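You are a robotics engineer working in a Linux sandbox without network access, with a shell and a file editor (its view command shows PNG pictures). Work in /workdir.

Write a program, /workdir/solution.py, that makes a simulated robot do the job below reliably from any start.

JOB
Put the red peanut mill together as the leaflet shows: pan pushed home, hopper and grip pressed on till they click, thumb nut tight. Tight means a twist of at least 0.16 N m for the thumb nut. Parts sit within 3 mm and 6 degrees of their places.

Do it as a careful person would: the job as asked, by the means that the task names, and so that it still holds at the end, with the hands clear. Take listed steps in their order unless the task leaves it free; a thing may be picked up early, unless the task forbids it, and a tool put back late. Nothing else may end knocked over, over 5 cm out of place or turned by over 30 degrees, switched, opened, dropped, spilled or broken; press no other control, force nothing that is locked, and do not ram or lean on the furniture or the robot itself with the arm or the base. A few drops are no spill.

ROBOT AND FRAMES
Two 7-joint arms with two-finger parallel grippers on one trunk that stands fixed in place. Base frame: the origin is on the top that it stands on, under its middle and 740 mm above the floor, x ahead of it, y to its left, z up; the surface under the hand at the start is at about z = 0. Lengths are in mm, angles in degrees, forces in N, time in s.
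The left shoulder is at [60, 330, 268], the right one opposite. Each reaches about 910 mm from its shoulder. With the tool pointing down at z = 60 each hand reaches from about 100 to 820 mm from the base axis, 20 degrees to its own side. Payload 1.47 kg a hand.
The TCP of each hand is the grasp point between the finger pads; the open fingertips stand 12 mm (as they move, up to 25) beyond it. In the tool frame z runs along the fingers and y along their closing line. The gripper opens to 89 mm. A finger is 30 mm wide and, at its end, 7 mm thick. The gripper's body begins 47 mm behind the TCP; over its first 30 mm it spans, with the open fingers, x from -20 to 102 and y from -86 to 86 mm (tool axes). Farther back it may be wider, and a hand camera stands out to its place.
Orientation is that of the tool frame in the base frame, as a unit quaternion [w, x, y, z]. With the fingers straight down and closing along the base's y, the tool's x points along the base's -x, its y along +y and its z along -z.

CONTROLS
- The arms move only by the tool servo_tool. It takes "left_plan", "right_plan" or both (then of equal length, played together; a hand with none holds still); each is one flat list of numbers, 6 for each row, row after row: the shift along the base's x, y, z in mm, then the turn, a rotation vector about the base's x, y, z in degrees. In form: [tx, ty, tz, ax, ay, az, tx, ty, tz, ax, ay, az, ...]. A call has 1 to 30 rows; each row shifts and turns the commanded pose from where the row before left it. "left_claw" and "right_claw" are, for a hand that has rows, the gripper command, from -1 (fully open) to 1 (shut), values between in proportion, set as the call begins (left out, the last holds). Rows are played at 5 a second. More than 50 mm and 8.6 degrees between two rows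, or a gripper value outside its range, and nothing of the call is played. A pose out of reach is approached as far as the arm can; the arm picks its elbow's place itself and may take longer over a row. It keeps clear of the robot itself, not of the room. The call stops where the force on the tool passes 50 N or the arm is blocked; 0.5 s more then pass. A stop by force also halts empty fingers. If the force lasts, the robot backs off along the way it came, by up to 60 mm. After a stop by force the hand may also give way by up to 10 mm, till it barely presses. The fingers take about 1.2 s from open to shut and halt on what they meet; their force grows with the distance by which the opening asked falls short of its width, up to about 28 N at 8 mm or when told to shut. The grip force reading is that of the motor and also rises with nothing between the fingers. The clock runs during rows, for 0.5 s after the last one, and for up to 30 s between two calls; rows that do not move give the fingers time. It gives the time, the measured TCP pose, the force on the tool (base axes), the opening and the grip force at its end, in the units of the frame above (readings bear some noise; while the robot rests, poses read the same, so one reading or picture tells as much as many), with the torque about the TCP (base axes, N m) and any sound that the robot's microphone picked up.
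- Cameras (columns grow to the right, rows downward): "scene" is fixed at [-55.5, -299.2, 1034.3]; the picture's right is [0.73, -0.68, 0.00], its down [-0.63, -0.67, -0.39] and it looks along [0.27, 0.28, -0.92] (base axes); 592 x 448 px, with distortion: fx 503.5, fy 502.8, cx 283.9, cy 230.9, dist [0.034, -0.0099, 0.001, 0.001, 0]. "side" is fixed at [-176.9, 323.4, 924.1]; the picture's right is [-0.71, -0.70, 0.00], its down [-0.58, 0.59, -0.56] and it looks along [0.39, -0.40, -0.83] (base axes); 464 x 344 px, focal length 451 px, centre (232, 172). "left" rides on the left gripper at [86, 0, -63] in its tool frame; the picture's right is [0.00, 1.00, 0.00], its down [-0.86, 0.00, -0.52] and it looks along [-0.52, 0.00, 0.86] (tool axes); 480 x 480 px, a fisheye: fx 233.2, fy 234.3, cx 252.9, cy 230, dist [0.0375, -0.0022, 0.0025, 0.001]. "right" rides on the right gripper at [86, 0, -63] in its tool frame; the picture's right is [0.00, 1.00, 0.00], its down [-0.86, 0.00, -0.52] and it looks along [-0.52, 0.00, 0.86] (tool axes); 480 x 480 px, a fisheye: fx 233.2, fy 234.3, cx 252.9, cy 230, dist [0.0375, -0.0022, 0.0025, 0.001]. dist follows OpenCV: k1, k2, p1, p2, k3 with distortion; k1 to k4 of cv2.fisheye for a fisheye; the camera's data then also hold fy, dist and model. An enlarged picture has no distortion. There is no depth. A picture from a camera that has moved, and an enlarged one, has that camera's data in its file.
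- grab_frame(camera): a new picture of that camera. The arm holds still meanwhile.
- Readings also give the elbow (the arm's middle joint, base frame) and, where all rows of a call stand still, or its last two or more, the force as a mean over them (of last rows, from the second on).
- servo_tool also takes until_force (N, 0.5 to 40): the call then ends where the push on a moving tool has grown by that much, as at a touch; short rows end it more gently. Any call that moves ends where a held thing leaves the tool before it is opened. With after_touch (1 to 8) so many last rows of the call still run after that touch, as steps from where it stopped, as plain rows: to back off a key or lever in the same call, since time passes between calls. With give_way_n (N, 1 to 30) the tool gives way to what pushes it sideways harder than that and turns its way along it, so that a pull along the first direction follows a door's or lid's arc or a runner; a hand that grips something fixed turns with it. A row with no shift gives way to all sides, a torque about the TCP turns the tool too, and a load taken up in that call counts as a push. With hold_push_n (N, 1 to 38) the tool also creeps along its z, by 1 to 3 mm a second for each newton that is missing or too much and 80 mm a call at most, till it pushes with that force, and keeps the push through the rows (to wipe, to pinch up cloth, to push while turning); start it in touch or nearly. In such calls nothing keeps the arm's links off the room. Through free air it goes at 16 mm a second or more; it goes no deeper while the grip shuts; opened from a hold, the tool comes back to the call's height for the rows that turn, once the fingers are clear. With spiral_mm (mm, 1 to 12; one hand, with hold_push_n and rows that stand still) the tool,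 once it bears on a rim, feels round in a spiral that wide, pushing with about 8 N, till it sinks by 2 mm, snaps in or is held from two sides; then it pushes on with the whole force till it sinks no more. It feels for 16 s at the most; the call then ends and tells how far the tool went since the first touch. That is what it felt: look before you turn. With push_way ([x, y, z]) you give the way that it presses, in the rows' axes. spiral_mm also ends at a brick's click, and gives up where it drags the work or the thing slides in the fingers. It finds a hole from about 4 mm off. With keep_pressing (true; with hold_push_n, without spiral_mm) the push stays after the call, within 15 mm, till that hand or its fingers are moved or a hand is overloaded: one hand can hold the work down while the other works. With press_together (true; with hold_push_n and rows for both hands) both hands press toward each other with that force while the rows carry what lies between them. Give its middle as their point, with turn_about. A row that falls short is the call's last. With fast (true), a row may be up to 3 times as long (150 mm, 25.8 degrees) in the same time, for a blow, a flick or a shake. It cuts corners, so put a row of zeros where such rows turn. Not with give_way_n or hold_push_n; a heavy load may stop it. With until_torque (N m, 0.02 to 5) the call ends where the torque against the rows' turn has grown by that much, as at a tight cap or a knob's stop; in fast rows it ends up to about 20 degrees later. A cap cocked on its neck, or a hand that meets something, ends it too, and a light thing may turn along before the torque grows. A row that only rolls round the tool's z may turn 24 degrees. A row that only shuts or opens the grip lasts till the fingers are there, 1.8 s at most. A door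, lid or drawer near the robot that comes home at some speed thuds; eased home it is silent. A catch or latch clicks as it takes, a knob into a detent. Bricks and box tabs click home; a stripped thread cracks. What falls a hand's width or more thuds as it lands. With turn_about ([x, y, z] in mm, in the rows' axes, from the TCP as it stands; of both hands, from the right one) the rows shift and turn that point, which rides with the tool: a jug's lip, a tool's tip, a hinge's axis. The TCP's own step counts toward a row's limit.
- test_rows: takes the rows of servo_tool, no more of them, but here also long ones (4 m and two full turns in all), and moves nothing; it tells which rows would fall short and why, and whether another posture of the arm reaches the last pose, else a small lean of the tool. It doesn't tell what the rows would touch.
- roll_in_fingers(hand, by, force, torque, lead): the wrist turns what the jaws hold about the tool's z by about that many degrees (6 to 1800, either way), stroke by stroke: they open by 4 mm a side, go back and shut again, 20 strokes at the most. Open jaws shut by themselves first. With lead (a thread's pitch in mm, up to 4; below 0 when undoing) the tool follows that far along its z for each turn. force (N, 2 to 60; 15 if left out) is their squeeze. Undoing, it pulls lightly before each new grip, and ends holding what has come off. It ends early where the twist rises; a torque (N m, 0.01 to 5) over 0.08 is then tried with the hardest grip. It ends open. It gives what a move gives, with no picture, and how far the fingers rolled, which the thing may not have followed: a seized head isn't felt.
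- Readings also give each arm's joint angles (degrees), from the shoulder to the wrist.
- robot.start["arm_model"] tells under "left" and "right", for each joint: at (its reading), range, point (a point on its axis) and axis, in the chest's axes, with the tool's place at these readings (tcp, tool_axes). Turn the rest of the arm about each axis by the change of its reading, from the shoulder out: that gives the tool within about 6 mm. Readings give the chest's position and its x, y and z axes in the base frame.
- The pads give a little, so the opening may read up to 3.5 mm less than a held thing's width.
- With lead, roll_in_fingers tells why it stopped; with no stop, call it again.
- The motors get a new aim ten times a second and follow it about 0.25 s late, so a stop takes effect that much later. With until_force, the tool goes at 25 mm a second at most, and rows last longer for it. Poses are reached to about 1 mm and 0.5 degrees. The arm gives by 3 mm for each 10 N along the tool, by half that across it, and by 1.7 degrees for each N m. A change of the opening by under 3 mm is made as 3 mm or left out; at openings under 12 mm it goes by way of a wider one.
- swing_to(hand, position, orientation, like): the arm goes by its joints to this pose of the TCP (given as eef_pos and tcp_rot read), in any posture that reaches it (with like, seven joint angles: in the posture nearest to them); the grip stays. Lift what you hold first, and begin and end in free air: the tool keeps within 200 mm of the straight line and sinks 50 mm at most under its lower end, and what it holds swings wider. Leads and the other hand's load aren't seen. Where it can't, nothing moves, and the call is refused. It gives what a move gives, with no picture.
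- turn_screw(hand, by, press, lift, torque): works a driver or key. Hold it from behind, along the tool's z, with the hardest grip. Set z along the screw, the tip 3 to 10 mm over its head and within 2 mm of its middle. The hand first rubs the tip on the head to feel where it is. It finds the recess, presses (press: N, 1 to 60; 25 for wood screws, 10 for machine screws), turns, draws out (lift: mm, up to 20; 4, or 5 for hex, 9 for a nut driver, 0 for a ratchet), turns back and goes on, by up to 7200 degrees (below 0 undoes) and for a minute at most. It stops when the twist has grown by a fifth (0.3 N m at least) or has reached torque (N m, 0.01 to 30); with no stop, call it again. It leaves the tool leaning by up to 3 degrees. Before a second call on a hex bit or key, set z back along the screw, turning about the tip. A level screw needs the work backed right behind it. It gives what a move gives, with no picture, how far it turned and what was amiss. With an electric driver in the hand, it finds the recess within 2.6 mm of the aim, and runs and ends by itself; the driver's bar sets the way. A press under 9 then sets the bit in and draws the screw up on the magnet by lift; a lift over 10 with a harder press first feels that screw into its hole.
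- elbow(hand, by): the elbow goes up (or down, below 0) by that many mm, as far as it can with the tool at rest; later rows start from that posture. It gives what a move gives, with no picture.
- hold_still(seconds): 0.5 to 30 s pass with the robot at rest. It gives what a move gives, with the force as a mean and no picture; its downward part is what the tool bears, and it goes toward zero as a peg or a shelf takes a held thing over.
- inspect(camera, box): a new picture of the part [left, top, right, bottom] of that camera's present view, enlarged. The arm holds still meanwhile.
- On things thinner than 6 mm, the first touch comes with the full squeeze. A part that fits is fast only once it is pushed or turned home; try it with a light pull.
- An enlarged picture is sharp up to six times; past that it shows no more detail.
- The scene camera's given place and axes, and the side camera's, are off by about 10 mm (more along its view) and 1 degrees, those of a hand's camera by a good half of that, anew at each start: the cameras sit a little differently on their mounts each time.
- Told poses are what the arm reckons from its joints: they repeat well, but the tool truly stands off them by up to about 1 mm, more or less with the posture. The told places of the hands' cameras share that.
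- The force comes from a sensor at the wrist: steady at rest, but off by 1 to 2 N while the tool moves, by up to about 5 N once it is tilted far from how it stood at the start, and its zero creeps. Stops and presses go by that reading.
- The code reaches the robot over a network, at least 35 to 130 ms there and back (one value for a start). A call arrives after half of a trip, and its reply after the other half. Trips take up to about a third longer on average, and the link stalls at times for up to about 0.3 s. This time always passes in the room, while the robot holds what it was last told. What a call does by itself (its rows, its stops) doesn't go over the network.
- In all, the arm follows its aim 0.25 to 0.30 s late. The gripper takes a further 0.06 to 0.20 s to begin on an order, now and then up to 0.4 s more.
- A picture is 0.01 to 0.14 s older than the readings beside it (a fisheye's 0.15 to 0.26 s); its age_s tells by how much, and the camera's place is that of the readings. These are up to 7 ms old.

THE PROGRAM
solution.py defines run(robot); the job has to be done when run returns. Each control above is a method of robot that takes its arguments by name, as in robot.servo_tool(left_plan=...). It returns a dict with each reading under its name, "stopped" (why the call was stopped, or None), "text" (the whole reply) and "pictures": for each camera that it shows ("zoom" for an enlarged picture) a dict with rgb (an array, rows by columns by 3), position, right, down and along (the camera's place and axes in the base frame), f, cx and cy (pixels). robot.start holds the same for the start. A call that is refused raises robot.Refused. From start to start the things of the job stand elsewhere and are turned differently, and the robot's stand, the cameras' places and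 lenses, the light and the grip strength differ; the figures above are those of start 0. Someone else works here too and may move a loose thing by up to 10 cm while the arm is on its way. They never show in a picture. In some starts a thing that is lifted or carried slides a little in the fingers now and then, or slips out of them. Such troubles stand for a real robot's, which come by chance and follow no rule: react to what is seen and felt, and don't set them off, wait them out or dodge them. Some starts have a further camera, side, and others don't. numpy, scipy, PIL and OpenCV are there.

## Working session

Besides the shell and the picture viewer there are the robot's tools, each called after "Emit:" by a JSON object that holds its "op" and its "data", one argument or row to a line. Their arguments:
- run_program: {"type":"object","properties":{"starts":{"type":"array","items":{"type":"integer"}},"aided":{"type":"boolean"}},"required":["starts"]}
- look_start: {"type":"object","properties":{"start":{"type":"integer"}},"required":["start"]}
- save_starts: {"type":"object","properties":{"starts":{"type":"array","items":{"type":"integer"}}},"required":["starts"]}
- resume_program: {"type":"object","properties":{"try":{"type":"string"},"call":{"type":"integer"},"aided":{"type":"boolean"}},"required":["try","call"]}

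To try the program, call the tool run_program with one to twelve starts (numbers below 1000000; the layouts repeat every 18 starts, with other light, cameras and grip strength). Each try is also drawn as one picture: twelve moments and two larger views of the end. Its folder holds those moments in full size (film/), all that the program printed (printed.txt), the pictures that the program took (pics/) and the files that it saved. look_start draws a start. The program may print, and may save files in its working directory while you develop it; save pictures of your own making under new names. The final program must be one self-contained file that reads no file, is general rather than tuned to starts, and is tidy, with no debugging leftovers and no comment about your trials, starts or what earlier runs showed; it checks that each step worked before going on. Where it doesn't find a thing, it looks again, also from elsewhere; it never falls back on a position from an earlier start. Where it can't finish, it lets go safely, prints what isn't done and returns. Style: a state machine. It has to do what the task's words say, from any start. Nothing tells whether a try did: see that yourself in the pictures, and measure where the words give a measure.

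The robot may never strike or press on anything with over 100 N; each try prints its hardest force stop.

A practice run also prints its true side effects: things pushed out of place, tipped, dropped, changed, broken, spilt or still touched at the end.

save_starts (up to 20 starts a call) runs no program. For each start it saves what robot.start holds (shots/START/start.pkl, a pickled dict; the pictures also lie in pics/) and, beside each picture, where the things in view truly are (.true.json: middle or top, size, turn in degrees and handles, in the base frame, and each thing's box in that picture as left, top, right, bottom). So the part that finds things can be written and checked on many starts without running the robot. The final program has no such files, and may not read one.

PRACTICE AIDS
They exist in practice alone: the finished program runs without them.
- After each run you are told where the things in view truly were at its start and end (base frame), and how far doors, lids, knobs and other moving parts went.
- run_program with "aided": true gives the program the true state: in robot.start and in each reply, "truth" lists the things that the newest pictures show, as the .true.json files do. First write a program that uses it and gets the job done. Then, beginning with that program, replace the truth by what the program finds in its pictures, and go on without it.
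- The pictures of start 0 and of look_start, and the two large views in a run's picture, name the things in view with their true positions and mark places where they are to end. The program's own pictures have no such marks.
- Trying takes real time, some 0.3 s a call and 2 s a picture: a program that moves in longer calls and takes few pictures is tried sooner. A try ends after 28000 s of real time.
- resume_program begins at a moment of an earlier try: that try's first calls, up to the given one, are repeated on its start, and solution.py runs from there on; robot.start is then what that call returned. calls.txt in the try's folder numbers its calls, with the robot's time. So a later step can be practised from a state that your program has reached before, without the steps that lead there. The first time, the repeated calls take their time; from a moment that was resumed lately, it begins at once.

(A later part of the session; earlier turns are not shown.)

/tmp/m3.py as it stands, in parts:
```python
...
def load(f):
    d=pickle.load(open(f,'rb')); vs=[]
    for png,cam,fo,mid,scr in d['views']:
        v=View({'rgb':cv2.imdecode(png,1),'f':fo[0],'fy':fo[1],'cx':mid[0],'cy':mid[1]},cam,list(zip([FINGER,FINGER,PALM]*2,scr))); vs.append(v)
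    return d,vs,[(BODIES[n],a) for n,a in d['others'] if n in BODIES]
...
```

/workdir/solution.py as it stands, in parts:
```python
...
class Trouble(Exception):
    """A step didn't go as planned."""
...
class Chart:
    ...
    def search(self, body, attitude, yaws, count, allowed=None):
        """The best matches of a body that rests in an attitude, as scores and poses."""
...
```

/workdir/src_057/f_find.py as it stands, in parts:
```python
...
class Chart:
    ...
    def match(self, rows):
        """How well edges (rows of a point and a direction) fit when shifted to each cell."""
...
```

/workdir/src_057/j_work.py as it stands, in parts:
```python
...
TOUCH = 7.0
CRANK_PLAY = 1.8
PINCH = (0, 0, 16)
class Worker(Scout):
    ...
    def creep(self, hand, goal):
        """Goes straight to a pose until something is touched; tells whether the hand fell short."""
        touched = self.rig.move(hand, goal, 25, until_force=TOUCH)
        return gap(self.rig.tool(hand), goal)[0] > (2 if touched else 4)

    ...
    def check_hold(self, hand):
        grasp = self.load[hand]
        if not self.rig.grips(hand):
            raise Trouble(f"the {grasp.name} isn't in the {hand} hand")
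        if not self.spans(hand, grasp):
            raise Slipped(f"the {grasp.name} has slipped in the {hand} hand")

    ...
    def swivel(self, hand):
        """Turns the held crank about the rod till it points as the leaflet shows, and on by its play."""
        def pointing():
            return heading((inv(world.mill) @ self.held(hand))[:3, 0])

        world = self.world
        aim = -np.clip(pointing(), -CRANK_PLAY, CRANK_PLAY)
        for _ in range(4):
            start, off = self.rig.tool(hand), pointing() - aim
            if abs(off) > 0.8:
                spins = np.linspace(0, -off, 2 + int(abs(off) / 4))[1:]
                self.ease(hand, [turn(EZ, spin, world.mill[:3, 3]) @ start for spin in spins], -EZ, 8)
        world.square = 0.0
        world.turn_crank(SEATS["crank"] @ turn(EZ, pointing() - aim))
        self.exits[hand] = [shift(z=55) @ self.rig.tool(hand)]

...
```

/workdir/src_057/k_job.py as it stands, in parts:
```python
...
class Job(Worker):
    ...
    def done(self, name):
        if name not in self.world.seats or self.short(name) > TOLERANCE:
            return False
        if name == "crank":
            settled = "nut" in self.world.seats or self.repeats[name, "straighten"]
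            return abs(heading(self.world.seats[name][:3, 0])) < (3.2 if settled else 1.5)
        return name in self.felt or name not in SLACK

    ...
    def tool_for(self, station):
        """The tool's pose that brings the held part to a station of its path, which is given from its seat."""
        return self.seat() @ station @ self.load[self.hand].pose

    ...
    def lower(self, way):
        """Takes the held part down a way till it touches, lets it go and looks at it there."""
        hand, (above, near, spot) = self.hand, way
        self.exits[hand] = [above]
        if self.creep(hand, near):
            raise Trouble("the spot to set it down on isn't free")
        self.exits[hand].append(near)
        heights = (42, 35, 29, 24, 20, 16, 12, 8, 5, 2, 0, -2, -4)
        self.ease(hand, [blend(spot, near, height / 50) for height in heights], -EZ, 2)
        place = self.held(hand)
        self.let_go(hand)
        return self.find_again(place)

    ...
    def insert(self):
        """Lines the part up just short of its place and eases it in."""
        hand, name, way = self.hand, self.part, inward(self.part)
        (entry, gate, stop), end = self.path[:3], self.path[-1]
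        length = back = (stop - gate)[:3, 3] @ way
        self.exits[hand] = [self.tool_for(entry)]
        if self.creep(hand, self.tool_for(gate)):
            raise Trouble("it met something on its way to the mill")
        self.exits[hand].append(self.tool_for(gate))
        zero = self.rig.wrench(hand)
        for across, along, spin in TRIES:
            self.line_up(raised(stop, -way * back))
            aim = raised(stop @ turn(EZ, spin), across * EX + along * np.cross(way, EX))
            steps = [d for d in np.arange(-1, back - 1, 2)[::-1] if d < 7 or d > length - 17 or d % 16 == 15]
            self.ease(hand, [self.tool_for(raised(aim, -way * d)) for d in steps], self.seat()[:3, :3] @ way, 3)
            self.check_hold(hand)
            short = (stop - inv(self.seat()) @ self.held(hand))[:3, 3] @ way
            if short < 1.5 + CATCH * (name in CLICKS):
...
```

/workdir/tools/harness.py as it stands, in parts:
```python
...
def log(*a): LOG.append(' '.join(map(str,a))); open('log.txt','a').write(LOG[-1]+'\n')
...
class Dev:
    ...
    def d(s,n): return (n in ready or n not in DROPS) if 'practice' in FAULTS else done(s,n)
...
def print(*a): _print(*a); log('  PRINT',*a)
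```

```bash
cd /workdir && for s in 119 131 136 122; do echo == $s; grep -n -B7 -A7 "PRINT" runs/057_start$s/log.txt | cut -c1-200 | grep -v "POSTURE OFF" | tail -n +1 | awk -v s=$s '(s!=119)||(NR>30)' | head -48; done
```

```text
== 119
--
126-   square 22.7
127-512 crank pick (sim 785, real 882)
128-   begin left cost 3.0 w14 yaw 0 lean -15 at [40.2  0.  24.5] q [80, 13, -2, 112, 11, 57, -107]
129-   confirm 520 crank [0.66] w0.61 n370 [-0.7 -0.8 -0.4] [0.3 0.7 0. ] 
130-   confirm 523 crank [0.57] w0.53 n355 [ 0.1  0.5 -0.4] [-0.6  0.2  0.2] 
131-   > 525 l  p [127.0, -186.1, 30.2] F [-0.5, -0.1, 0.1] w 13.9
132-527 crank carry (sim 816, real 905)
133:  PRINT crank, carry: the crank has left the left hand
134-!! TROUBLE
135-531 crank recover (sim 821, real 910)
136-532 crank seek (sim 822, real 911)
137-   examine 547 crank [0.58, 0.54] w0.51 n723 [ 196.6 -203.4   21.5] tilt 0 yaw 15 
138-547 crank gauge (sim 849, real 940)
139-   gauge 553 square [0.54, 0.63] w0.56 n454 [-0.4  0.8  0.4] [-0.   0.  22.4] 
140-   square 22.4
141-553 crank pick (sim 858, real 947)
142-   REFUSED swing_to it found no way there; nothing left [80, 18, -3, 105, 2, 57, -104] from [[33, -3, -8, 115, 2, 72, -115], [15, -29, -6, 131, -14, 87, 132]]
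143-   begin left cost 2.9 w29 yaw 180 lean 0 at [ 0. -0. 28.] q [82, 18, -5, 105, 2, 57, 90]
144-   confirm 562 crank [0.69] w0.64 n377 [-1.   0.3 -0.3] [-0.1  0.   0.7] 
145-   confirm 565 crank [0.55] w0.54 n363 [ 0.3 -0.4  0.1] [ 0.1 -0.3 -0.1] 
146-   > 567 l  p [163.3, -213.4, 36.5] F [-0.8, -0.6, 0.4] w 28.4
147-   > 569 l ['stopped in row 2 (left hand): the held thing left the tool'] p [167.9, -210.6, 110.2] F [-0.1, -0.6, -0.1] w 0.0
148:  PRINT crank, pick: the crank isn't in the left hand
149-!! TROUBLE
150-570 crank recover (sim 888, real 983)
151-571 crank seek (sim 890, real 984)
152-   examine 585 crank [0.58, 0.52] w0.50 n722 [ 198.5 -199.3   21.9] tilt 0 yaw 14 
153-585 crank gauge (sim 912, real 1016)
154-   gauge 591 square [0.54, 0.64] w0.56 n451 [-0.5  0.7  0.4] [ -0.1   0.  -22.4] 
155-   square 22.6
--
224-838 grip verify (sim 1420, real 1764)
225-   verify 840 grip [0.54] w0.50 n208 [-0.   0.2 -0.5] [ 0.9  0.3 -0. ] [0.52/877 [-0.8  0.5  1.5]]
226-840 None review (sim 1421, real 1767)
227-840 pan verify (sim 1421, real 1767)
229-   verify 848 pan [0.38, 0.42] w0.36 n406 [ 0.4 -0.8  0. ] [ 0.4 -0.  -0.1] [0.52/540 [-0.4  0.2  0.8]] [0.46/911 [-2.  -0.5  1. ]]
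230-848 None review (sim 1434, real 1787)
231:  PRINT The mill is assembled.
232-truth {}
233-end 851 sim 1441.7 real 1796 {'pan': 1, 'burr': 1, 'crank': 2} mill [223.3 -60.9   8. ] 151.8
== 131
116-   verify 531 crank [0.65, 0.57] w0.55 n677 [-0.4  0.2  0.1] [-0.8  3.8  0. ] [0.53/676 [-0.1  0.1  0.9]] [0.62/593 [-0.3  1.4  1.6]]
117-531 nut pick (sim 765, real 869)
118-   begin right cost 1.3 w27 yaw -120 lean 0 at [ 0.   0.  27.1] q [30, -1, -12, 128, 0, 52, -41]
119-   confirm 535 nut [0.77] w0.72 n173 [ 0.  -0.   0.3] [-0.2 -0.2  0. ] 
120-   confirm 538 nut [0.82] w0.76 n169 [-0.3  0.1  0.2] [ 0.  -0.2  0. ] 
121-   > 540 r  p [478.2, -186.6, 38.0] F [-0.2, 0.0, 0.6] w 26.8
122-   > 541 r ['stopped in row 3 (right hand): the held thing left the tool'] p [478.5, -186.6, 88.5] F [0.0, -0.3, 0.2] w 0.0
123:  PRINT nut, pick: the nut isn't in the right hand
124-!! TROUBLE
125-543 nut recover (sim 787, real 887)
126-544 nut seek (sim 788, real 888)
127-   examine 557 nut [0.68, 0.73] w0.68 n537 [ 502.2 -198.8   16.5] tilt 139 yaw 142 
128-557 nut pick (sim 806, real 904)
129-   begin right cost 25.2 w27 yaw -30 lean 135 at [ -9.8   5.7 -11.8] q [27, 8, -7, 117, -4, 63, -152]
130-   confirm 561 nut [0.74] w0.73 n269 [0.1 0.1 0.3] [0.1 0.  0.2] 
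--
190-   ease 815 -1.3:0.3 -0.2:0.4 0.7:0.5 1.2:0.4/F4,2 1.9:0.6/F7,1 2.2:0.6/F9,2 3.1:1.1/F13,4 4.3:1.0/F17,5
191-817 grip verify (sim 1306, real 1627)
192-   verify 819 grip [0.53] w0.50 n210 [0.  0.1 0. ] [ 1.4  0.2 -0.1] [0.57/878 [-1.1  0.   1.3]]
193-819 None review (sim 1307, real 1629)
194-819 pan verify (sim 1307, real 1629)
195-   verify 826 pan [0.42, 0.48] w0.39 n411 [ 0.2 -0.3 -0.2] [ 0.4 -0.  -0.2] [0.57/655 [-1.7  0.2  0.7]] [0.61/781 [-1.5 -0.5  1.2]]
196-826 None review (sim 1316, real 1642)
197:  PRINT The mill is assembled.
198-truth {}
199-end 828 sim 1321.6 real 1647 {'nut': 1} mill [309.9 -33.7   8. ] -89.6
== 136
39-206 burr pick (sim 332, real 408)
40-   begin right cost 2.8 w51 yaw 90 lean 45 at [-0.  -5.1 40.1] q [24, -1, -13, 127, -12, 83, -41]
41-   confirm 212 burr [0.72] w0.68 n484 [-0.5  0.4 -0. ] [-0.1 -0.   0.1] 
42-   confirm 215 burr [0.67] w0.66 n437 [ 0.1  0.5 -0.1] [ 0.   0.1 -0. ] 
43-   > 217 r  p [377.9, -309.5, 49.0] F [-0.6, 0.0, 0.6] w 50.7
44-219 burr carry (sim 358, real 432)
45-   > 221 swing_to ['heard: thud', 'stopped (right hand): the held thing left the tool; the commanded pose is now the measured one']
46:  PRINT burr, carry: the burr has left the right hand
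47-!! TROUBLE
48-221 burr recover (sim 360, real 435)
49-222 burr seek (sim 362, real 436)
50-   examine 234 burr [0.77, 0.74] w0.72 n918 [ 381.6 -231.7   21.1] tilt 0 yaw 129 
51-234 burr pick (sim 377, real 462)
52-   begin right cost 3.4 w51 yaw 15 lean 45 at [-5.  -1.3 40.1] q [9, 8, -11, 120, 25, 92, 26]
53-   confirm 238 burr [0.73] w0.70 n452 [-0.   0.6  0.1] [-0.1  0.1  0.2] 
--
183-   ease 765 -1.9:0.8 -0.8:0.3 0.2:0.7/F2,1 0.7:0.5/F4,2 1.4:0.8/F6,1 1.9:1.0/F9,1 2.6:1.3/F13,0 4.3:1.4/F15,1
184-767 grip verify (sim 1221, real 1602)
185-   verify 769 grip [0.46] w0.43 n184 [0.5 0.3 0.8] [ 0.7 -0.3 -0. ] [0.55/941 [-0.3 -0.6  0.6]]
186-769 None review (sim 1222, real 1605)
187-769 pan verify (sim 1222, real 1605)
188-   verify 775 pan [0.41, 0.56] w0.45 n404 [-0.4 -0.4 -0.1] [ 0.3  0.2 -0.2] [0.51/600 [ 0.2 -0.9  0.7]] [0.60/804 [ 0.9 -0.6  0.8]]
189-775 None review (sim 1230, real 1617)
190:  PRINT The mill is assembled.
191-truth {}
192-end 778 sim 1238.2 real 1627 {'burr': 1} mill [262.5  13.5   8. ] -92.2
== 122
152-   confirm 681 grip [0.49] w0.31 n164 [-0.4  1.2  0.2] [-0.2  0.1 -0.2] 
153-   confirm 684 grip [0.51] w0.41 n173 [ 0.3 -0.2 -0.4] [ 0.2 -0.1  0.1] 
154-   > 686 r  p [37.7, -196.6, 34.5] F [0.5, 0.3, -0.1] w 28.4
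155-688 grip carry (sim 1129, real 1452)
156-   begin right cost 0.4 to [ 75.1  -2.7 149.5] tilt 3 q [43, 6, -8, 111, 27, 77, 61]
157-   crank [0.57, 0.5] n400 [0.1 0.8 0.1] [ 0.2  2.7 -3.1]
158-   measure 723 grip [0.57, 0.36] w0.42 n352 [-1.8  3.8 -1.9] [7.5 4.1 0. ] [0.47/711 [-0.1 -0.4  0.8]] [0.53/661 [-0.1  0.4  0.4]]
159:  PRINT grip, carry: it has shifted in the fingers
160-!! TROUBLE
161-723 grip recover (sim 1176, real 1532)
162-723 grip carry (sim 1176, real 1532)
163-   begin right cost 0.4 to [ 75.4  -3.3 150.5] tilt 3 q [43, 12, -7, 103, 23, 84, 34]
164-   crank [0.59, 0.66] n566 [0.  0.6 0.3] [ 0.5  2.8 -2.9]
165-   measure 733 grip [0.4, 0.53] w0.38 n352 [ 0.  -0.5  0.3] [ 1.5  1.4 -0.4] [0.52/913 [ 0.4 -0.2  0.6]] [0.58/1210 [0.9 1.1 0.1]]
166-733 grip insert (sim 1191, real 1555)
--
181-   ease 781 -1.5:0.6 -0.5:0.5 0.8:0.9/F2,0 1.3:0.6/F3,1 1.9:0.5/F7,2 2.3:0.4/F9,2 2.8:0.6/F12,2 4.2:0.9/F16,4
182-783 grip verify (sim 1247, real 1649)
183-   verify 785 grip [0.54] w0.49 n205 [-0.  -0.1 -0.1] [-0.7 -0.2  0. ] [0.51/770 [-0.3 -0.1  1.4]]
184-785 None review (sim 1248, real 1652)
185-785 pan verify (sim 1248, real 1652)
186-   verify 793 pan [0.46, 0.43] w0.39 n408 [ 0.1 -0.8  0.1] [-0.2  0.   0.5] [0.52/713 [-0.4 -0.5  0.7]] [0.54/660 [-0.6  0.2  0.6]]
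187-793 None review (sim 1260, real 1670)
188:  PRINT The mill is assembled.
189-truth {}
190-end 796 sim 1267.8 real 1678 {'grip': 1} mill [366.6 -58.2   8. ] 103.1
```

```bash
cd /workdir && tail -8 runs/040_start77/printed.txt | cut -c1-200; for s in 119 122; do echo == $s; sed -n '/crank insert/,$p' runs/057_start$s/log.txt | grep -v "POSTURE OFF\|confirm\|begin" | cut -c1-170 | head -50; done; grep -n "def turn_crank" -A12 src/g1_world.py; grep -n "def seat" -A12 src/g1_world.py; grep -c straighten runs/0[3-5]*/log.txt | grep -v ":0"
```

```text
    taken = len(list(itertools.takewhile(lambda stop: self.rig.swing(hand, stop), route)))
                ~~~~^^^^^^^^^^^^^^^^^^^^^^^^^^^^^^^^^^^^^^^^^^^^^^^^^^^^^^^^^^^^^^^^^^^^^
  File "solution.py", line 1275, in <lambda>
    taken = len(list(itertools.takewhile(lambda stop: self.rig.swing(hand, stop), route)))
                                                      ~~~~~~~~~~~~~~^^^^^^^^^^^^
  File "solution.py", line 762, in swing
    raise Trouble(f"the {hand} arm's swing was cut short: {reply['stopped']}")
<run_path>.Trouble: the right arm's swing was cut short: None
== 119
627 crank insert (sim 977, real 1109)
   measure 631 crank [0.53, 0.46] w0.42 n646 [0.5 0.8 0.3] [0.1 0.1 0. ] [0.50/570 [-0.1 -0.8  0.5]] [0.50/406 [-1.9 -2.1  1.2]]
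   ease 644 -24.1:0.1 -22.5:0.2 -20.2:0.2 -17.4:0.1 -16.2:0.4 -13.6:0.6 -11.5:0.1 -10.3:0.1 -6.1:0.5 -4.3:0.2 -1.6:0.1 -1.2:0.2/F2,1
   ease 651 0.0:2.7/F0,2 0.0:2.5 0.1:1.9 0.1:1.4/F-0,2 -0.3:1.4 -0.1:1.0 -0.2:0.4/F-1,2
653 crank verify (sim 1004, real 1158)
   verify 656 crank [0.51, 0.46] w0.42 n668 [-0.4  0.   0.4] [ 0.6  3.7 -1.5] [0.53/665 [ 0.5 -0.6  1. ]] [0.40/662 [-0.2 -1.4  0.7]]
656 nut pick (sim 1005, real 1162)
   > 670 r  p [235.0, 172.6, 38.1] F [0.3, -0.2, 0.4] w 26.9
672 nut carry (sim 1037, real 1204)
   crank [0.49, 0.5] n697 [-0.2  0.1  0.3] [-0.2  3.9 -1.4]
   measure 688 nut [0.59, 0.58] w0.48 n368 [ 0.5 -0.5 -2.9] [-0.3  0.3 -0. ] [0.43/1132 [0.4 0.4 1.7]] [0.50/1281 [ 0.6  0.9 -0. ]]
688 nut insert (sim 1055, real 1233)
   crank [0.48, 0.58] n641 [-0.3  0.   0.3] [-0.7  3.7 -1.7]
   measure 692 nut [0.57, 0.59] w0.51 n353 [ 0.3  0.8 -0.1] [-0.1 -0.4  0. ] [0.43/992 [ 0.3 -0.7  1.6]] [0.54/738 [ 0.4 -0.9 -0.1]]
   ease 697 -6.6:0.6 -4.2:0.4 -1.8:0.4 0.5:0.1
   > 698 roll_in_fingers ['fingers rolled: 1110.0', 'strokes: 7']
   > 699 roll_in_fingers ['fingers rolled: 900.0', 'strokes: 6']
   > 700 roll_in_fingers ['fingers rolled: 319.0', 'strokes: 4', 'stopped: the twist at the wrist rose to the torque asked for']
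702 nut verify (sim 1234, real 1532)
   crank [0.58, 0.61] n571 [-0.3 -0.   0.1] [-0.   3.4 -1.6]
   verify 705 nut [0.69, 0.7] w0.62 n364 [-0.  -0.1 -0.4] [ 1.2  0.4 -0. ] [0.51/929 [-0.3 -2.7  2.3]] [0.58/786 [0.6 0.4 0.5]]
705 grip seek (sim 1235, real 1536)
705 grip take_stock (sim 1235, real 1536)
   examine 752 grip [0.55, 0.59] w0.55 n420 [ 432.6 -262.5   18.8] tilt 61 yaw 119 
752 grip pick (sim 1304, real 1611)
   > 762 r  p [424.7, -250.7, 42.2] F [0.6, -0.6, 0.4] w 28.7
764 grip carry (sim 1326, real 1637)
   REFUSED swing_to it found no way there; nothing left [133, -18, 12, 116, -36, 108, -59] from [[106, -43, 40, 133, 22, 102, -88], [46, 0, 8, 119, 23, 97, 34]]
   REFUSED swing_to it found no way there; nothing left [133, 32, -16, 54, -29, 128, -55] from [[145, 8, 4, 58, -12, 92, -74], [46, 0, 8, 119, 23, 97, 34]]
   crank [0.57, 0.34] n319 [-0.2  0.3  0. ] [-0.   2.6 -2.5]
   measure 797 grip [0.62, 0.46] w0.46 n263 [ 0.5 -0.1 -1.5] [-1.7  1.7  0. ] [0.51/509 [ 1.5 -1.2 -0. ]] [0.50/476 [ 2.  -0.7  0.3]]
797 grip insert (sim 1370, real 1696)
   crank [0.49, 0.53] n307 [-0.3  0.5 -0. ] [ 0.1  2.4 -2.8]
   measure 801 grip [0.59, 0.46] w0.47 n262 [-0.7 -0.7  0.1] [-0.5  0.5 -0. ] [0.51/402 [-0.6 -0.5 -0.2]] [0.50/371 [ 0.1 -0.4  0.2]]
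   ease 813 -19.7:0.4 -18.0:0.8 -16.4:0.7 -14.1:0.7 -11.8:0.3 -10.5:0.4 -8.1:0.1 -5.7:0.1 -3.5:0.2 -2.4:0.3 -0.8:0.5/F4,2
815 grip verify (sim 1390, real 1722)
   crank [0.69, 0.44] n201 [-0.4  0.4  0. ] [-0.   2.4 -2.5]
   verify 818 grip [0.4, 0.5] w0.36 n275 [ 0.4 -0.6  1. ] [-0.5  0.3 -0.2] [0.64/345 [-0.3 -0.8 -0.6]] [0.48/398 [ 0.3 -0.3  0.7]]
818 grip press (sim 1390, real 1726)
   > 819 l  p [129.7, 73.7, 494.4] F [-0.7, -0.8, 0.6] w 0.0
   > 836 l ['heard: snap'] p [157.1, -23.5, 216.3] F [-4.2, 2.4, 17.3] w 0.0
   ease 836 -1.7:0.7 -0.2:0.5 1.4:0.6 1.9:0.5/F2,0 2.5:0.7/F5,1 2.8:0.7/F7,2 3.7:0.8/F10,2 4.2:1.0/F14,2 5.9:1.0/F17,4
838 grip verify (sim 1420, real 1764)
   verify 840 grip [0.54] w0.50 n208 [-0.   0.2 -0.5] [ 0.9  0.3 -0. ] [0.52/877 [-0.8  0.5  1.5]]
840 None review (sim 1421, real 1767)
840 pan verify (sim 1421, real 1767)
   verify 848 pan [0.38, 0.42] w0.36 n406 [ 0.4 -0.8  0. ] [ 0.4 -0.  -0.1] [0.52/540 [-0.4  0.2  0.8]] [0.46/911 [-2.  -0.5  1. ]]
848 None review (sim 1434, real 1787)
  PRINT The mill is assembled.
truth {}
== 122
576 crank insert (sim 819, real 927)
   measure 580 crank [0.56, 0.46] w0.43 n439 [ 0.3 -0.  -0.3] [ 0.  -0.2 -0.3] [0.52/739 [0.1 1.6 1.5]] [0.53/514 [-0.3 -0.3  0.9]]
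   ease 593 -24.6:0.5 -22.3:1.1 -20.1:0.6 -18.0:0.5 -15.6:0.7 -14.3:0.4 -11.7:0.4 -10.2:0.4 -6.0:0.2 -3.9:0.3 -2.4:0.7 -0.2:0.2/F2,0
   ease 603 0.0:1.0 0.0:0.5 0.0:0.5 0.0:0.6 0.0:0.7 -0.1:0.6/F-1,2 0.0:0.8/F-1,1 -0.1:0.5/F-1,2 0.0:0.7/F-1,1 0.0:0.7/F-1,3
605 crank verify (sim 847, real 962)
   verify 608 crank [0.55, 0.54] w0.54 n662 [-0.4  0.6  0.1] [0.2 3.8 1.9] [0.63/541 [0.3 1.3 1. ]] [0.59/402 [-0.4 -0.7  0.8]]
608 crank straighten (sim 848, real 965)
   > 620 r  p [365.1, -56.0, 178.0] F [0.4, -0.4, 0.2] w 28.8
   ease 622 0.0:0.3/F0,2 0.1:0.2
624 crank verify (sim 874, real 988)
   verify 626 crank [0.54] w0.50 n335 [-0.5  0.7 -0.2] [-0.3  3.6 -2.5] [0.48/702 [-0.4  0.9  1.6]]
626 nut pick (sim 875, real 990)
   > 636 r  p [297.4, 80.0, 37.2] F [0.0, -0.3, 0.3] w 26.8
638 nut carry (sim 896, real 1010)
   crank [0.52, 0.57] n664 [-0.6  0.8 -0. ] [-0.1  3.8 -2.5]
   measure 656 nut [0.64, 0.46] w0.45 n266 [-0.8 -0.2 -2.4] [-0. -0.  0.] [0.46/1095 [-0.3  1.   1.6]] [0.51/1192 [-0.3  0.5  0.2]]
656 nut insert (sim 913, real 1040)
   crank [0.51, 0.61] n617 [-0.6  0.8  0.1] [-0.1  3.9 -2.5]
   measure 660 nut [0.54, 0.5] w0.43 n286 [0.5 0.1 0.2] [ 0.2 -0.2 -0. ] [0.46/986 [-0.5  0.5  1.4]] [0.56/653 [-0.5  0.6  0.5]]
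   ease 665 -6.7:0.1 -4.2:0.2 -1.7:0.2 -0.2:0.1
   > 666 roll_in_fingers ['fingers rolled: 1060.0', 'strokes: 7']
   > 667 roll_in_fingers ['fingers rolled: 900.0', 'strokes: 6']
   > 668 roll_in_fingers ['fingers rolled: 310.0', 'strokes: 4', 'stopped: the twist at the wrist rose to the torque asked for']
670 nut verify (sim 1089, real 1400)
   crank [0.44, 0.61] n547 [-0.3  0.8 -0. ] [ 0.2  3.4 -2.6]
   verify 673 nut [0.62, 0.65] w0.59 n364 [-0.6  0.3 -0.6] [ 0.6  0.6 -0. ] [0.49/968 [ 0.1 -0.4  2. ]] [0.50/680 [-0.1 -1.3 -0.1]]
673 grip pick (sim 1090, real 1404)
   > 686 r  p [37.7, -196.6, 34.5] F [0.5, 0.3, -0.1] w 28.4
688 grip carry (sim 1129, real 1452)
   crank [0.57, 0.5] n400 [0.1 0.8 0.1] [ 0.2  2.7 -3.1]
   measure 723 grip [0.57, 0.36] w0.42 n352 [-1.8  3.8 -1.9] [7.5 4.1 0. ] [0.47/711 [-0.1 -0.4  0.8]] [0.53/661 [-0.1  0.4  0.4]]
  PRINT grip, carry: it has shifted in the fingers
!! TROUBLE
723 grip recover (sim 1176, real 1532)
723 grip carry (sim 1176, real 1532)
   crank [0.59, 0.66] n566 [0.  0.6 0.3] [ 0.5  2.8 -2.9]
   measure 733 grip [0.4, 0.53] w0.38 n352 [ 0.  -0.5  0.3] [ 1.5  1.4 -0.4] [0.52/913 [ 0.4 -0.2  0.6]] [0.58/1210 [0.9 1.1 0.1]]
733 grip insert (sim 1191, real 1555)
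   crank [0.58, 0.66] n490 [-0.1  0.6  0.4] [ 1.   2.9 -2.8]
   measure 737 grip [0.35, 0.52] w0.35 n354 [-4.   4.4  0.8] [9.3 7.7 0.2] [0.53/665 [-0.3 -0.6  0.9]] [0.53/872 [0.5 0.7 0. ]]
   crank [0.57, 0.66] n495 [-0.1  0.6  0.5] [ 1.2  2.8 -2.8]
   measure 741 grip [0.48, 0.48] w0.41 n350 [0.1 0.8 0. ] [ 3.2 -0.1  0.2] [0.53/656 [-0.3 -0.5  0.9]] [0.55/867 [0.  0.9 0.3]]
   crank [0.54, 0.66] n495 [-0.1  0.6  0.4] [ 1.1  2.8 -2.8]
   measure 745 grip [0.39, 0.49] w0.36 n348 [0.1 0.  0.1] [-0.1 -0.1  0. ] [0.50/661 [-0.1 -1.   0.9]] [0.55/861 [-0.2  0.7  0.4]]
   ease 758 -22.5:1.2 -19.6:0.5 -17.2:0.4 -16.5:0.1 -13.9:0.5 -12.0:0.5 -9.9:0.4 -8.8:0.7 -5.7:0.3 -3.4:0.5 -2.0:0.2 -1.0:0.2/F2,2
760 grip verify (sim 1218, real 1609)
   crank [0.6, 0.66] n384 [-0.1  0.5  0.4] [ 0.8  2.8 -2.8]
   verify 763 grip [0.58, 0.56] w0.52 n410 [-0.2  0.2  1. ] [-0.8 -0.1  0. ] [0.52/669 [ 0.  -0.5  0.6]] [0.56/913 [0.1 0.9 0.3]]
763 grip press (sim 1219, real 1613)
   > 764 l  p [268.1, 11.9, 351.4] F [0.7, -0.9, 0.6] w 0.0
44:    def turn_crank(self, place):
45-        """Notes the crank's pose in the mill's frame; the grip goes along."""
46-        before, self.seats["crank"] = self.seat("grip"), place
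47-        if "grip" in self.seats:
48-            self.seats["grip"] = self.seat("grip") @ inv(before) @ self.seats["grip"]
49-
50-    def spot_mill(self, views):
51-        """Notes where the mill stands if one of some overviews shows it; tells whether one does."""
52-        body, fits = BODIES["mill"], []
53-        for view in filter(shows_red, views):
54-            for _, guess in Chart([view], [BOARD_TOP]).search(body, UPRIGHT, range(0, 360, 5), 2):
55-                if view.covers(view.project(apply(guess, body.centre)), 40)[0]:
56-                    fits += [Fit(self.stack(), guess @ turn(EZ, spin), [view], (5, 5, 8, 0.8, 0.8, 3))
36:    def seat(self, name):
37-        """Where a part goes now: the crank follows the auger's square and the grip the crank's pin."""
38-        if name == "crank":
39-            return SEATS[name] @ turn(EZ, self.square)
40-        if name == "grip":
41-            return self.seats.get("crank", SEATS["crank"]) @ inv(SEATS["crank"]) @ SEATS[name]
42-        return SEATS[name]
43-
44-    def turn_crank(self, place):
45-        """Notes the crank's pose in the mill's frame; the grip goes along."""
46-        before, self.seats["crank"] = self.seat("grip"), place
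47-        if "grip" in self.seats:
48-            self.seats["grip"] = self.seat("grip") @ inv(before) @ self.seats["grip"]
runs/034_start16/log.txt:1
runs/035_start44/log.txt:1
runs/047_start88/log.txt:1
runs/057_start122/log.txt:1
runs/057_start124/log.txt:1
```

```bash
cd /workdir && cat > /tmp/cr.py <<'EOF'
import re,glob,numpy as np
rows=[]
for f in sorted(glob.glob('runs/0[3-5]*/log.txt')):
    t=open(f).read()
    if 'crank insert' not in t or f<'runs/034': continue
    sq=re.findall(r'   square (-?[\d.]+)',t)
    part=t[t.rindex('crank insert'):]
    ev=[]; st=''
    for l in part.splitlines():
        m=re.match(r'\d+ (\w+) (\w+) ',l)
        if m: st=m[1]+'.'+m[2]
        if 'straighten' in l: ev.append('S')
        m=re.match(r'\s+(verify \d+ )?crank \[.*?\] (w\S+ )?n\d+ \[.*?\] \[(.*?)\]',l)
        if m: ev.append((st,float(m[3].split()[2])))
    def mean(p): 
        v=[e[1] for e in ev if e!='S' and e[0] in p]; return np.mean(v) if v else np.nan
    first=[e if e=='S' else e[1] for e in ev if e=='S' or e[0]=='crank.verify']
    rows.append((float(sq[-1]) if sq else np.nan,f[5:-8],first,mean(('nut.carry','nut.insert')),mean(('nut.verify',)),mean(('grip.carry','grip.insert','grip.verify'))))
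for r in sorted(rows): print(f'{r[0]:6.1f} {r[1]:14s} {str(r[2]):22s} before nut {r[3]:5.1f} after {r[4]:5.1f} grip {r[5]:5.1f}')
a=np.array([r[3:] for r in rows]); print(np.nanmean(a,0),np.nanstd(a,0))
EOF
python3 /tmp/cr.py
```

```text
 -43.3 037_start63    [0.4]                  before nut   0.5 after   0.5 grip   0.5
 -39.1 037_start59    [0.0]                  before nut   0.2 after   0.2 grip  -0.1
 -37.5 036_start68    [-2.1]                 before nut  -2.1 after  -2.2 grip  -2.7
 -37.3 038_start73    [1.5]                  before nut   1.4 after  -1.9 grip  -2.0
 -37.3 038_start80    [0.4]                  before nut   0.1 after   0.2 grip   0.4
 -34.0 043_start84    [0.0]                  before nut   0.0 after   0.1 grip   0.3
 -29.2 038_start81    [-0.4]                 before nut  -0.3 after   0.0 grip  -0.6
 -23.2 036_start65    [-2.0]                 before nut  -1.9 after  -1.9 grip  -2.7
 -21.8 037_start61    [-0.0]                 before nut  -0.2 after  -0.1 grip  -0.1
 -13.6 043_start88    [0.9]                  before nut   0.9 after   0.7 grip   0.7
 -12.4 038_start78    [1.4]                  before nut   1.6 after   1.6 grip   1.2
  -8.3 038_start75    [-0.8]                 before nut  -0.8 after  -0.7 grip  -0.5
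  -8.1 037_start57    [0.2]                  before nut   0.0 after  -0.1 grip   0.5
  -2.5 043_start89    [-0.0]                 before nut   0.3 after   0.2 grip  -0.3
  15.8 036_start64    [1.8]                  before nut   1.7 after   1.9 grip   1.5
  22.4 036_start62    [2.0]                  before nut   1.8 after   1.7 grip   2.1
   nan 034_start16    [1.1, -14.7, 'S', -0.2] before nut   0.2 after   0.1 grip   0.0
 -38.1 035_start44    [-0.5, 'S', -0.1]      before nut  -0.6 after  -1.0 grip  -0.9
 -37.7 053_start116   [-0.0]                 before nut  -0.1 after  -0.2 grip  -0.3
 -37.7 057_start124   [1.9, 'S', -2.3]       before nut  -1.9 after  -1.7 grip  -1.8
 -37.5 047_start95    [-0.6]                 before nut  -0.5 after  -0.3 grip  -0.4
 -37.5 053_start113   [-0.6]                 before nut  -0.5 after  -0.4 grip  -0.5
 -37.5 057_start122   [1.9, 'S', -2.5]       before nut  -2.5 after  -2.6 grip  -2.9
 -37.2 050_start6     [0.9]                  before nut   0.9 after   0.8 grip   nan
 -36.7 047_start86    [1.5]                  before nut   1.5 after   1.4 grip   1.5
 -36.4 049_start109   [0.9]                  before nut   0.6 after   0.6 grip   1.1
 -35.8 047_start91    [-0.1]                 before nut  -0.3 after  -0.3 grip  -0.4
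 -34.9 053_start118   [-0.6]                 before nut  -0.7 after  -0.6 grip  -0.9
 -29.4 048_start99    [-0.0]                 before nut  -0.1 after  -0.1 grip   0.1
 -29.1 035_start45    [-1.7]                 before nut  -1.6 after   1.4 grip   1.0
 -25.2 053_start117   [0.2]                  before nut   0.3 after   0.2 grip  -0.2
 -22.5 053_start115   [-0.3]                 before nut  -0.5 after  -0.7 grip  -0.8
 -21.7 047_start88    [0.0, 'S', 1.5]        before nut   0.1 after   0.0 grip  -0.3
 -21.6 048_start97    [-0.4]                 before nut  -0.2 after  -0.3 grip  -0.3
 -16.3 057_start120   [-0.8]                 before nut  -0.9 after  -0.9 grip  -0.9
 -14.1 049_start102   [0.2]                  before nut   0.2 after   0.5 grip   0.5
  -8.3 047_start93    [0.7]                  before nut   0.5 after   0.2 grip   0.3
  -7.8 053_start111   [-0.6]                 before nut  -0.9 after  -0.9 grip  -0.6
  -5.8 036_start66    [-2.6]                 before nut  -2.6 after  -2.5 grip  -2.3
  -2.7 049_start104   [-0.7]                 before nut  -0.6 after  -0.7 grip  -1.1
  -2.1 037_start71    [1.2]                  before nut   1.3 after   1.1 grip   0.3
   5.6 047_start78    [-1.2]                 before nut  -1.1 after  -0.9 grip  -1.7
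   6.1 057_start136   [0.6]                  before nut   0.5 after   0.6 grip  -0.0
   6.5 037_start60    [-0.2]                 before nut   0.0 after  -0.1 grip  -0.3
   7.5 038_start79    [0.0]                  before nut  -0.1 after  -0.2 grip   nan
   8.9 047_start96    [0.8]                  before nut   1.0 after  -2.5 grip  -2.8
   9.4 043_start91    [-1.7]                 before nut  -1.9 after  -1.7 grip  -2.1
  10.4 037_start69    [-0.4]                 before nut  -0.4 after  -0.4 grip  -0.6
  10.4 043_start87    [0.1]                  before nut   0.1 after   0.1 grip  -0.5
  10.4 057_start123   [0.5]                  before nut   0.4 after   0.3 grip   0.1
  11.1 049_start105   [-0.7]                 before nut  -0.8 after  -0.9 grip  -0.8
  21.8 038_start72    [0.3]                  before nut   0.2 after   0.2 grip   0.0
  22.5 035_start46    [1.9]                  before nut   1.9 after   2.0 grip   0.8
  22.5 043_start86    [-1.0]                 before nut  -0.9 after  -1.1 grip  -1.2
  22.6 049_start101   [0.1]                  before nut   0.1 after  -0.2 grip  -0.4
  22.6 057_start119   [-1.5]                 before nut  -1.5 after  -1.6 grip  -2.6
  22.8 038_start83    [0.5]                  before nut   0.6 after   0.5 grip  -0.3
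  23.0 035_start47    [0.1]                  before nut   0.1 after  -0.3 grip  -1.0
  24.1 043_start85    [0.5]                  before nut   0.2 after   0.1 grip   0.7
  24.1 049_start103   [-0.4]                 before nut  -0.6 after  -0.5 grip  -0.4
  24.2 057_start121   [-0.2]                 before nut  -0.1 after  -0.4 grip  -0.6
  24.5 036_start67    [2.0]                  before nut   2.0 after   2.1 grip   2.3
  25.6 047_start85    [-0.2]                 before nut  -0.2 after   0.0 grip  -0.2
  29.6 049_start107   [0.1]                  before nut   0.2 after  -0.1 grip  -0.5
  30.0 057_start131   [0.0]                  before nut   0.0 after  -0.3 grip  -0.2
  30.7 042_start77    [0.8]                  before nut   0.9 after   1.1 grip   0.7
  34.7 053_start114   [0.2]                  before nut   0.2 after   0.2 grip  -0.0
  36.0 037_start54    [-1.6]                 before nut  -1.8 after  -1.9 grip  -1.7
  36.3 053_start112   [-1.2]                 before nut  -1.1 after  -1.0 grip  -1.2
  36.9 043_start90    [0.7]                  before nut   0.4 after   0.5 grip   0.1
  36.9 043_start92    [0.6]                  before nut   nan after   nan grip   nan
  37.0 050_start4     [-0.1]                 before nut  -0.2 after   0.0 grip   0.0
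  37.0 057_start126   [-0.0]                 before nut  -0.2 after  -0.3 grip  -0.7
  37.1 037_start58    [0.0]                  before nut  -0.1 after   0.1 grip   0.6
  37.4 037_start55    [-0.5]                 before nut  -0.6 after  -0.5 grip  -0.2
  37.5 038_start76    [0.7]                  before nut   0.6 after   0.6 grip   0.5
  37.5 048_start98    [-1.9]                 before nut  -2.0 after  -2.3 grip  -2.4
  37.8 038_start74    [0.9]                  before nut   0.8 after   0.8 grip   0.8
  37.9 037_start56    [0.6]                  before nut   0.5 after   0.7 grip   0.5
  37.9 047_start94    [0.6]                  before nut   0.5 after   0.5 grip   0.3
  38.0 048_start100   [0.2]                  before nut   0.2 after   0.2 grip  -0.2
  38.0 049_start108   [0.5]                  before nut   0.3 after   0.2 grip   0.0
  38.2 053_start110   [-0.8]                 before nut  -0.8 after  -0.5 grip  -0.8
  42.4 049_start106   [0.4]                  before nut   0.6 after   0.5 grip   nan
[-0.09839357 -0.15783133 -0.34397294] [0.97710612 1.01709727 1.08223139]
```

```bash
cd /workdir && python3 -c "
import json
d=json.load(open('shots/0/pics/000_scene.true.json'))
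print(d.keys())
for t in d['things']: print(t)
for k in d:
    if k!='things': print(k,d[k])
"; ls start0/pics; ls runs/057_start122 | head -30; ls runs/057_start122/film
```

```text
dict_keys(['time_s', 'things'])
{'name': 'peanut mill', 'centre': [244.0, -20.0, 90.0], 'size': [124.0, 150.0, 164.0], 'yaw': -91.0, 'tilt': 0, 'foot_top_z': [8.0, 173.0], 'box': [255, 206, 339, 287]}
{'name': 'catch pan', 'centre': [140.0, 167.0, 23.0], 'size': [52.0, 105.0, 36.0], 'yaw': -60.0, 'tilt': 9, 'foot_top_z': [-4.0, 50.0], 'box': [188, 191, 224, 241]}
{'name': 'ring burr', 'centre': [91.0, -144.0, 12.0], 'size': [67.0, 51.0, 24.0], 'yaw': -47.0, 'tilt': 0, 'foot_top_z': [0.0, 24.0], 'box': [269, 323, 302, 351]}
{'name': 'auger', 'centre': [250.0, -306.0, 54.0], 'size': [34.0, 34.0, 91.0], 'yaw': 122.0, 'tilt': 0, 'foot_top_z': [8.0, 99.0], 'box': [389, 328, 412, 350]}
{'name': 'hopper cover', 'centre': [378.0, 222.0, 17.0], 'size': [59.0, 59.0, 18.0], 'yaw': 101.0, 'tilt': 0, 'foot_top_z': [8.0, 26.0], 'box': [255, 129, 280, 152]}
{'name': 'crank', 'centre': [363.0, -169.0, 29.0], 'size': [100.0, 29.0, 26.0], 'yaw': -107.0, 'tilt': 0, 'foot_top_z': [16.0, 42.0], 'box': [370, 237, 401, 278]}
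{'name': 'hopper', 'centre': [229.0, 263.0, 36.0], 'size': [59.0, 59.0, 56.0], 'yaw': -175.0, 'tilt': 0, 'foot_top_z': [8.0, 64.0], 'box': [192, 145, 221, 180]}
{'name': 'thumb nut', 'centre': [380.0, 114.0, 16.0], 'size': [27.0, 27.0, 15.0], 'yaw': 69.0, 'tilt': 0, 'foot_top_z': [8.0, 23.0], 'box': [294, 164, 306, 176]}
{'name': 'crank grip', 'centre': [356.0, -417.0, 14.0], 'size': [29.0, 29.0, 38.0], 'yaw': -99.0, 'tilt': 82, 'foot_top_z': [-8.0, 35.0], 'box': [464, 338, 487, 355]}
{'name': 'mill leaflet', 'centre': [558.0, -130.0, 133.0], 'size': [420.0, 193.0, 265.0], 'yaw': -89.0, 'tilt': 0, 'foot_top_z': [0.0, 265.0], 'box': [334, 46, 568, 286]}
{'name': 'mill board', 'centre': [294.0, -21.0, 12.0], 'size': [620.0, 280.0, 24.0], 'yaw': -91.0, 'tilt': 0, 'foot_top_z': [0.0, 24.0], 'box': [178, 113, 463, 375]}
time_s 0.0
000_left.json
000_left.png
000_right.json
000_right.png
000_scene.json
000_scene.png
000_side.json
000_side.png
0063_pan_examine.jpg
0063_pan_examine.pkl
0069_hopper_examine.jpg
0069_hopper_examine.pkl
0075_cover_examine.jpg
0075_cover_examine.pkl
0081_crank_examine.jpg
0081_crank_examine.pkl
0088_burr_examine.jpg
0088_burr_examine.pkl
0094_auger_examine.jpg
0094_auger_examine.pkl
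0100_auger_examine.jpg
0100_auger_examine.pkl
0107_auger_examine.jpg
0107_auger_examine.pkl
0113_auger_examine.jpg
0113_auger_examine.pkl
0119_nut_examine.jpg
0119_nut_examine.pkl
0126_grip_examine.jpg
0126_grip_examine.pkl
0131_pan_confirm.jpg
0131_pan_confirm.pkl
0134_pan_confirm.jpg
0134_pan_confirm.pkl
0160_pan_measure.jpg
0160_pan_measure.pkl
0165_pan_measure.jpg
0165_pan_measure.pkl
00_0s.png
01_45s.png
02_80s.png
03_136s.png
04_206s.png
05_288s.png
06_403s.png
07_566s.png
08_779s.png
09_913s.png
10_1107s.png
11_1268s.png
```

View /workdir/start0/pics/000_scene.png

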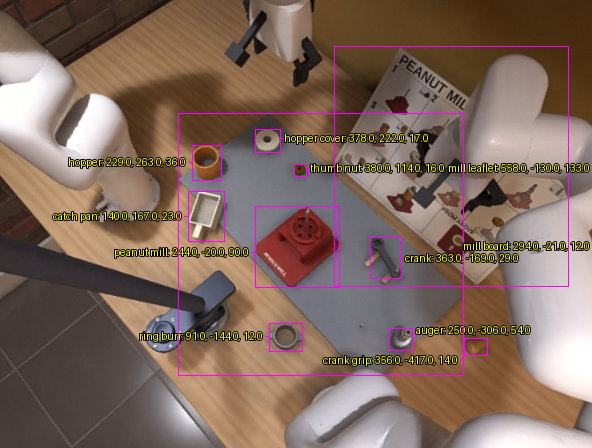

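```bash
cd /workdir && python3 - <<'EOF'
p='src/j_work.py'; s=open(p).read()
s=s.replace("CRANK_PLAY = 1.8","CRANK_PLAY = 1.6")
s=s.replace("aim = -np.clip(pointing(), -CRANK_PLAY, CRANK_PLAY)","aim = -np.clip(pointing() / 3, -CRANK_PLAY, CRANK_PLAY)")
open(p,'w').write(s)
p='src/k_job.py'; s=open(p).read()
s=s.replace('''or self.repeats[name, "straighten"]
''','''or self.repeats[name, "straighten"] > 1
''')
s=s.replace('''        if self.creep(hand, self.tool_for(gate)):
            raise Trouble("it met something on its way to the mill")
''','''        if self.creep(hand, self.tool_for(gate)):
            self.check_hold(hand)
            raise Trouble("it met something on its way to the mill")
''')
s=s.replace('''raise Trouble("the spot to set it down on isn't free")''','''raise Trouble("the hand was stopped short of the spot to set it down on")''')
open(p,'w').write(s)
EOF
diff -r src_057 src; cat src/*.py > solution.py; awk 'length>120' solution.py | wc -l; wc solution.py
python3 - <<'EOF'
import ast,re,collections
src=open('/workdir/solution.py').read(); t=ast.parse(src)
uses=collections.Counter()
for n in ast.walk(t):
    if isinstance(n,ast.Name) and isinstance(n.ctx,ast.Load): uses[n.id]+=1
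    if isinstance(n,ast.Attribute) and isinstance(n.ctx,ast.Load): uses[n.attr]+=1
defs=[]
for n in ast.walk(t):
    if isinstance(n,(ast.FunctionDef,ast.ClassDef)): defs.append(n.name)
    if isinstance(n,ast.Name) and isinstance(n.ctx,ast.Store): defs.append(n.id)
    if isinstance(n,ast.Attribute) and isinstance(n.ctx,ast.Store): defs.append(n.attr)
    if isinstance(n,(ast.Import,ast.ImportFrom)): defs+=[a.asname or a.name for a in n.names]
print('unused',sorted({d for d in defs if not uses[d]}))
for f in ast.walk(t):
    if isinstance(f,ast.FunctionDef):
        ld={n.id for n in ast.walk(f) if isinstance(n,ast.Name) and isinstance(n.ctx,ast.Load)}
        st={n.id for n in ast.walk(f) if isinstance(n,ast.Name) and isinstance(n.ctx,ast.Store)}|{a.arg for a in f.args.args}
        if st-ld-{'_','self'}: print(f.name,st-ld-{'_','self'})
print([l for l in src.splitlines() if re.search(r'open\(|pickle|truth|print\(|start \d|trial|debug|TODO',l)])
EOF
sed -n 1,30p solution.py
```

```text
diff -r src_057/j_work.py src/j_work.py
6c6
< CRANK_PLAY = 1.8
---
> CRANK_PLAY = 1.6
216c216
<         aim = -np.clip(pointing(), -CRANK_PLAY, CRANK_PLAY)
---
>         aim = -np.clip(pointing() / 3, -CRANK_PLAY, CRANK_PLAY)
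diff -r src_057/k_job.py src/k_job.py
67c67
<             settled = "nut" in self.world.seats or self.repeats[name, "straighten"]
---
>             settled = "nut" in self.world.seats or self.repeats[name, "straighten"] > 1
156c156
<             raise Trouble("the spot to set it down on isn't free")
---
>             raise Trouble("the hand was stopped short of the spot to set it down on")
302a303
>             self.check_hold(hand)
0
  2560  16016 129976 solution.py
unused ['_']
contours {'spacing', 'eye'}
['            print(f"{self.part or \'bench\'}, {state.__name__}: {trouble}")', '        print("The mill is assembled.")', '        print("Not done:", ", ".join(name for name in ORDER if not self.done(name)) or "the last check")']
"""Assembles the peanut mill as its leaflet shows.

Lengths are in mm, angles in degrees, poses are 4 x 4 matrices in the robot's base frame.
"""
import contextlib
import functools
import itertools
from collections import Counter, namedtuple

import cv2
import numpy as np
from scipy.linalg import block_diag
from scipy.ndimage import map_coordinates
from scipy.optimize import least_squares
from scipy.spatial.transform import Rotation

HANDS = ("left", "right")
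EX, EY, EZ = np.eye(3)


def other(hand):
    return HANDS[hand == "left"]


def side(hand):
    return 1 if hand == "left" else -1


# ---------------------------------------------------------------- poses
```

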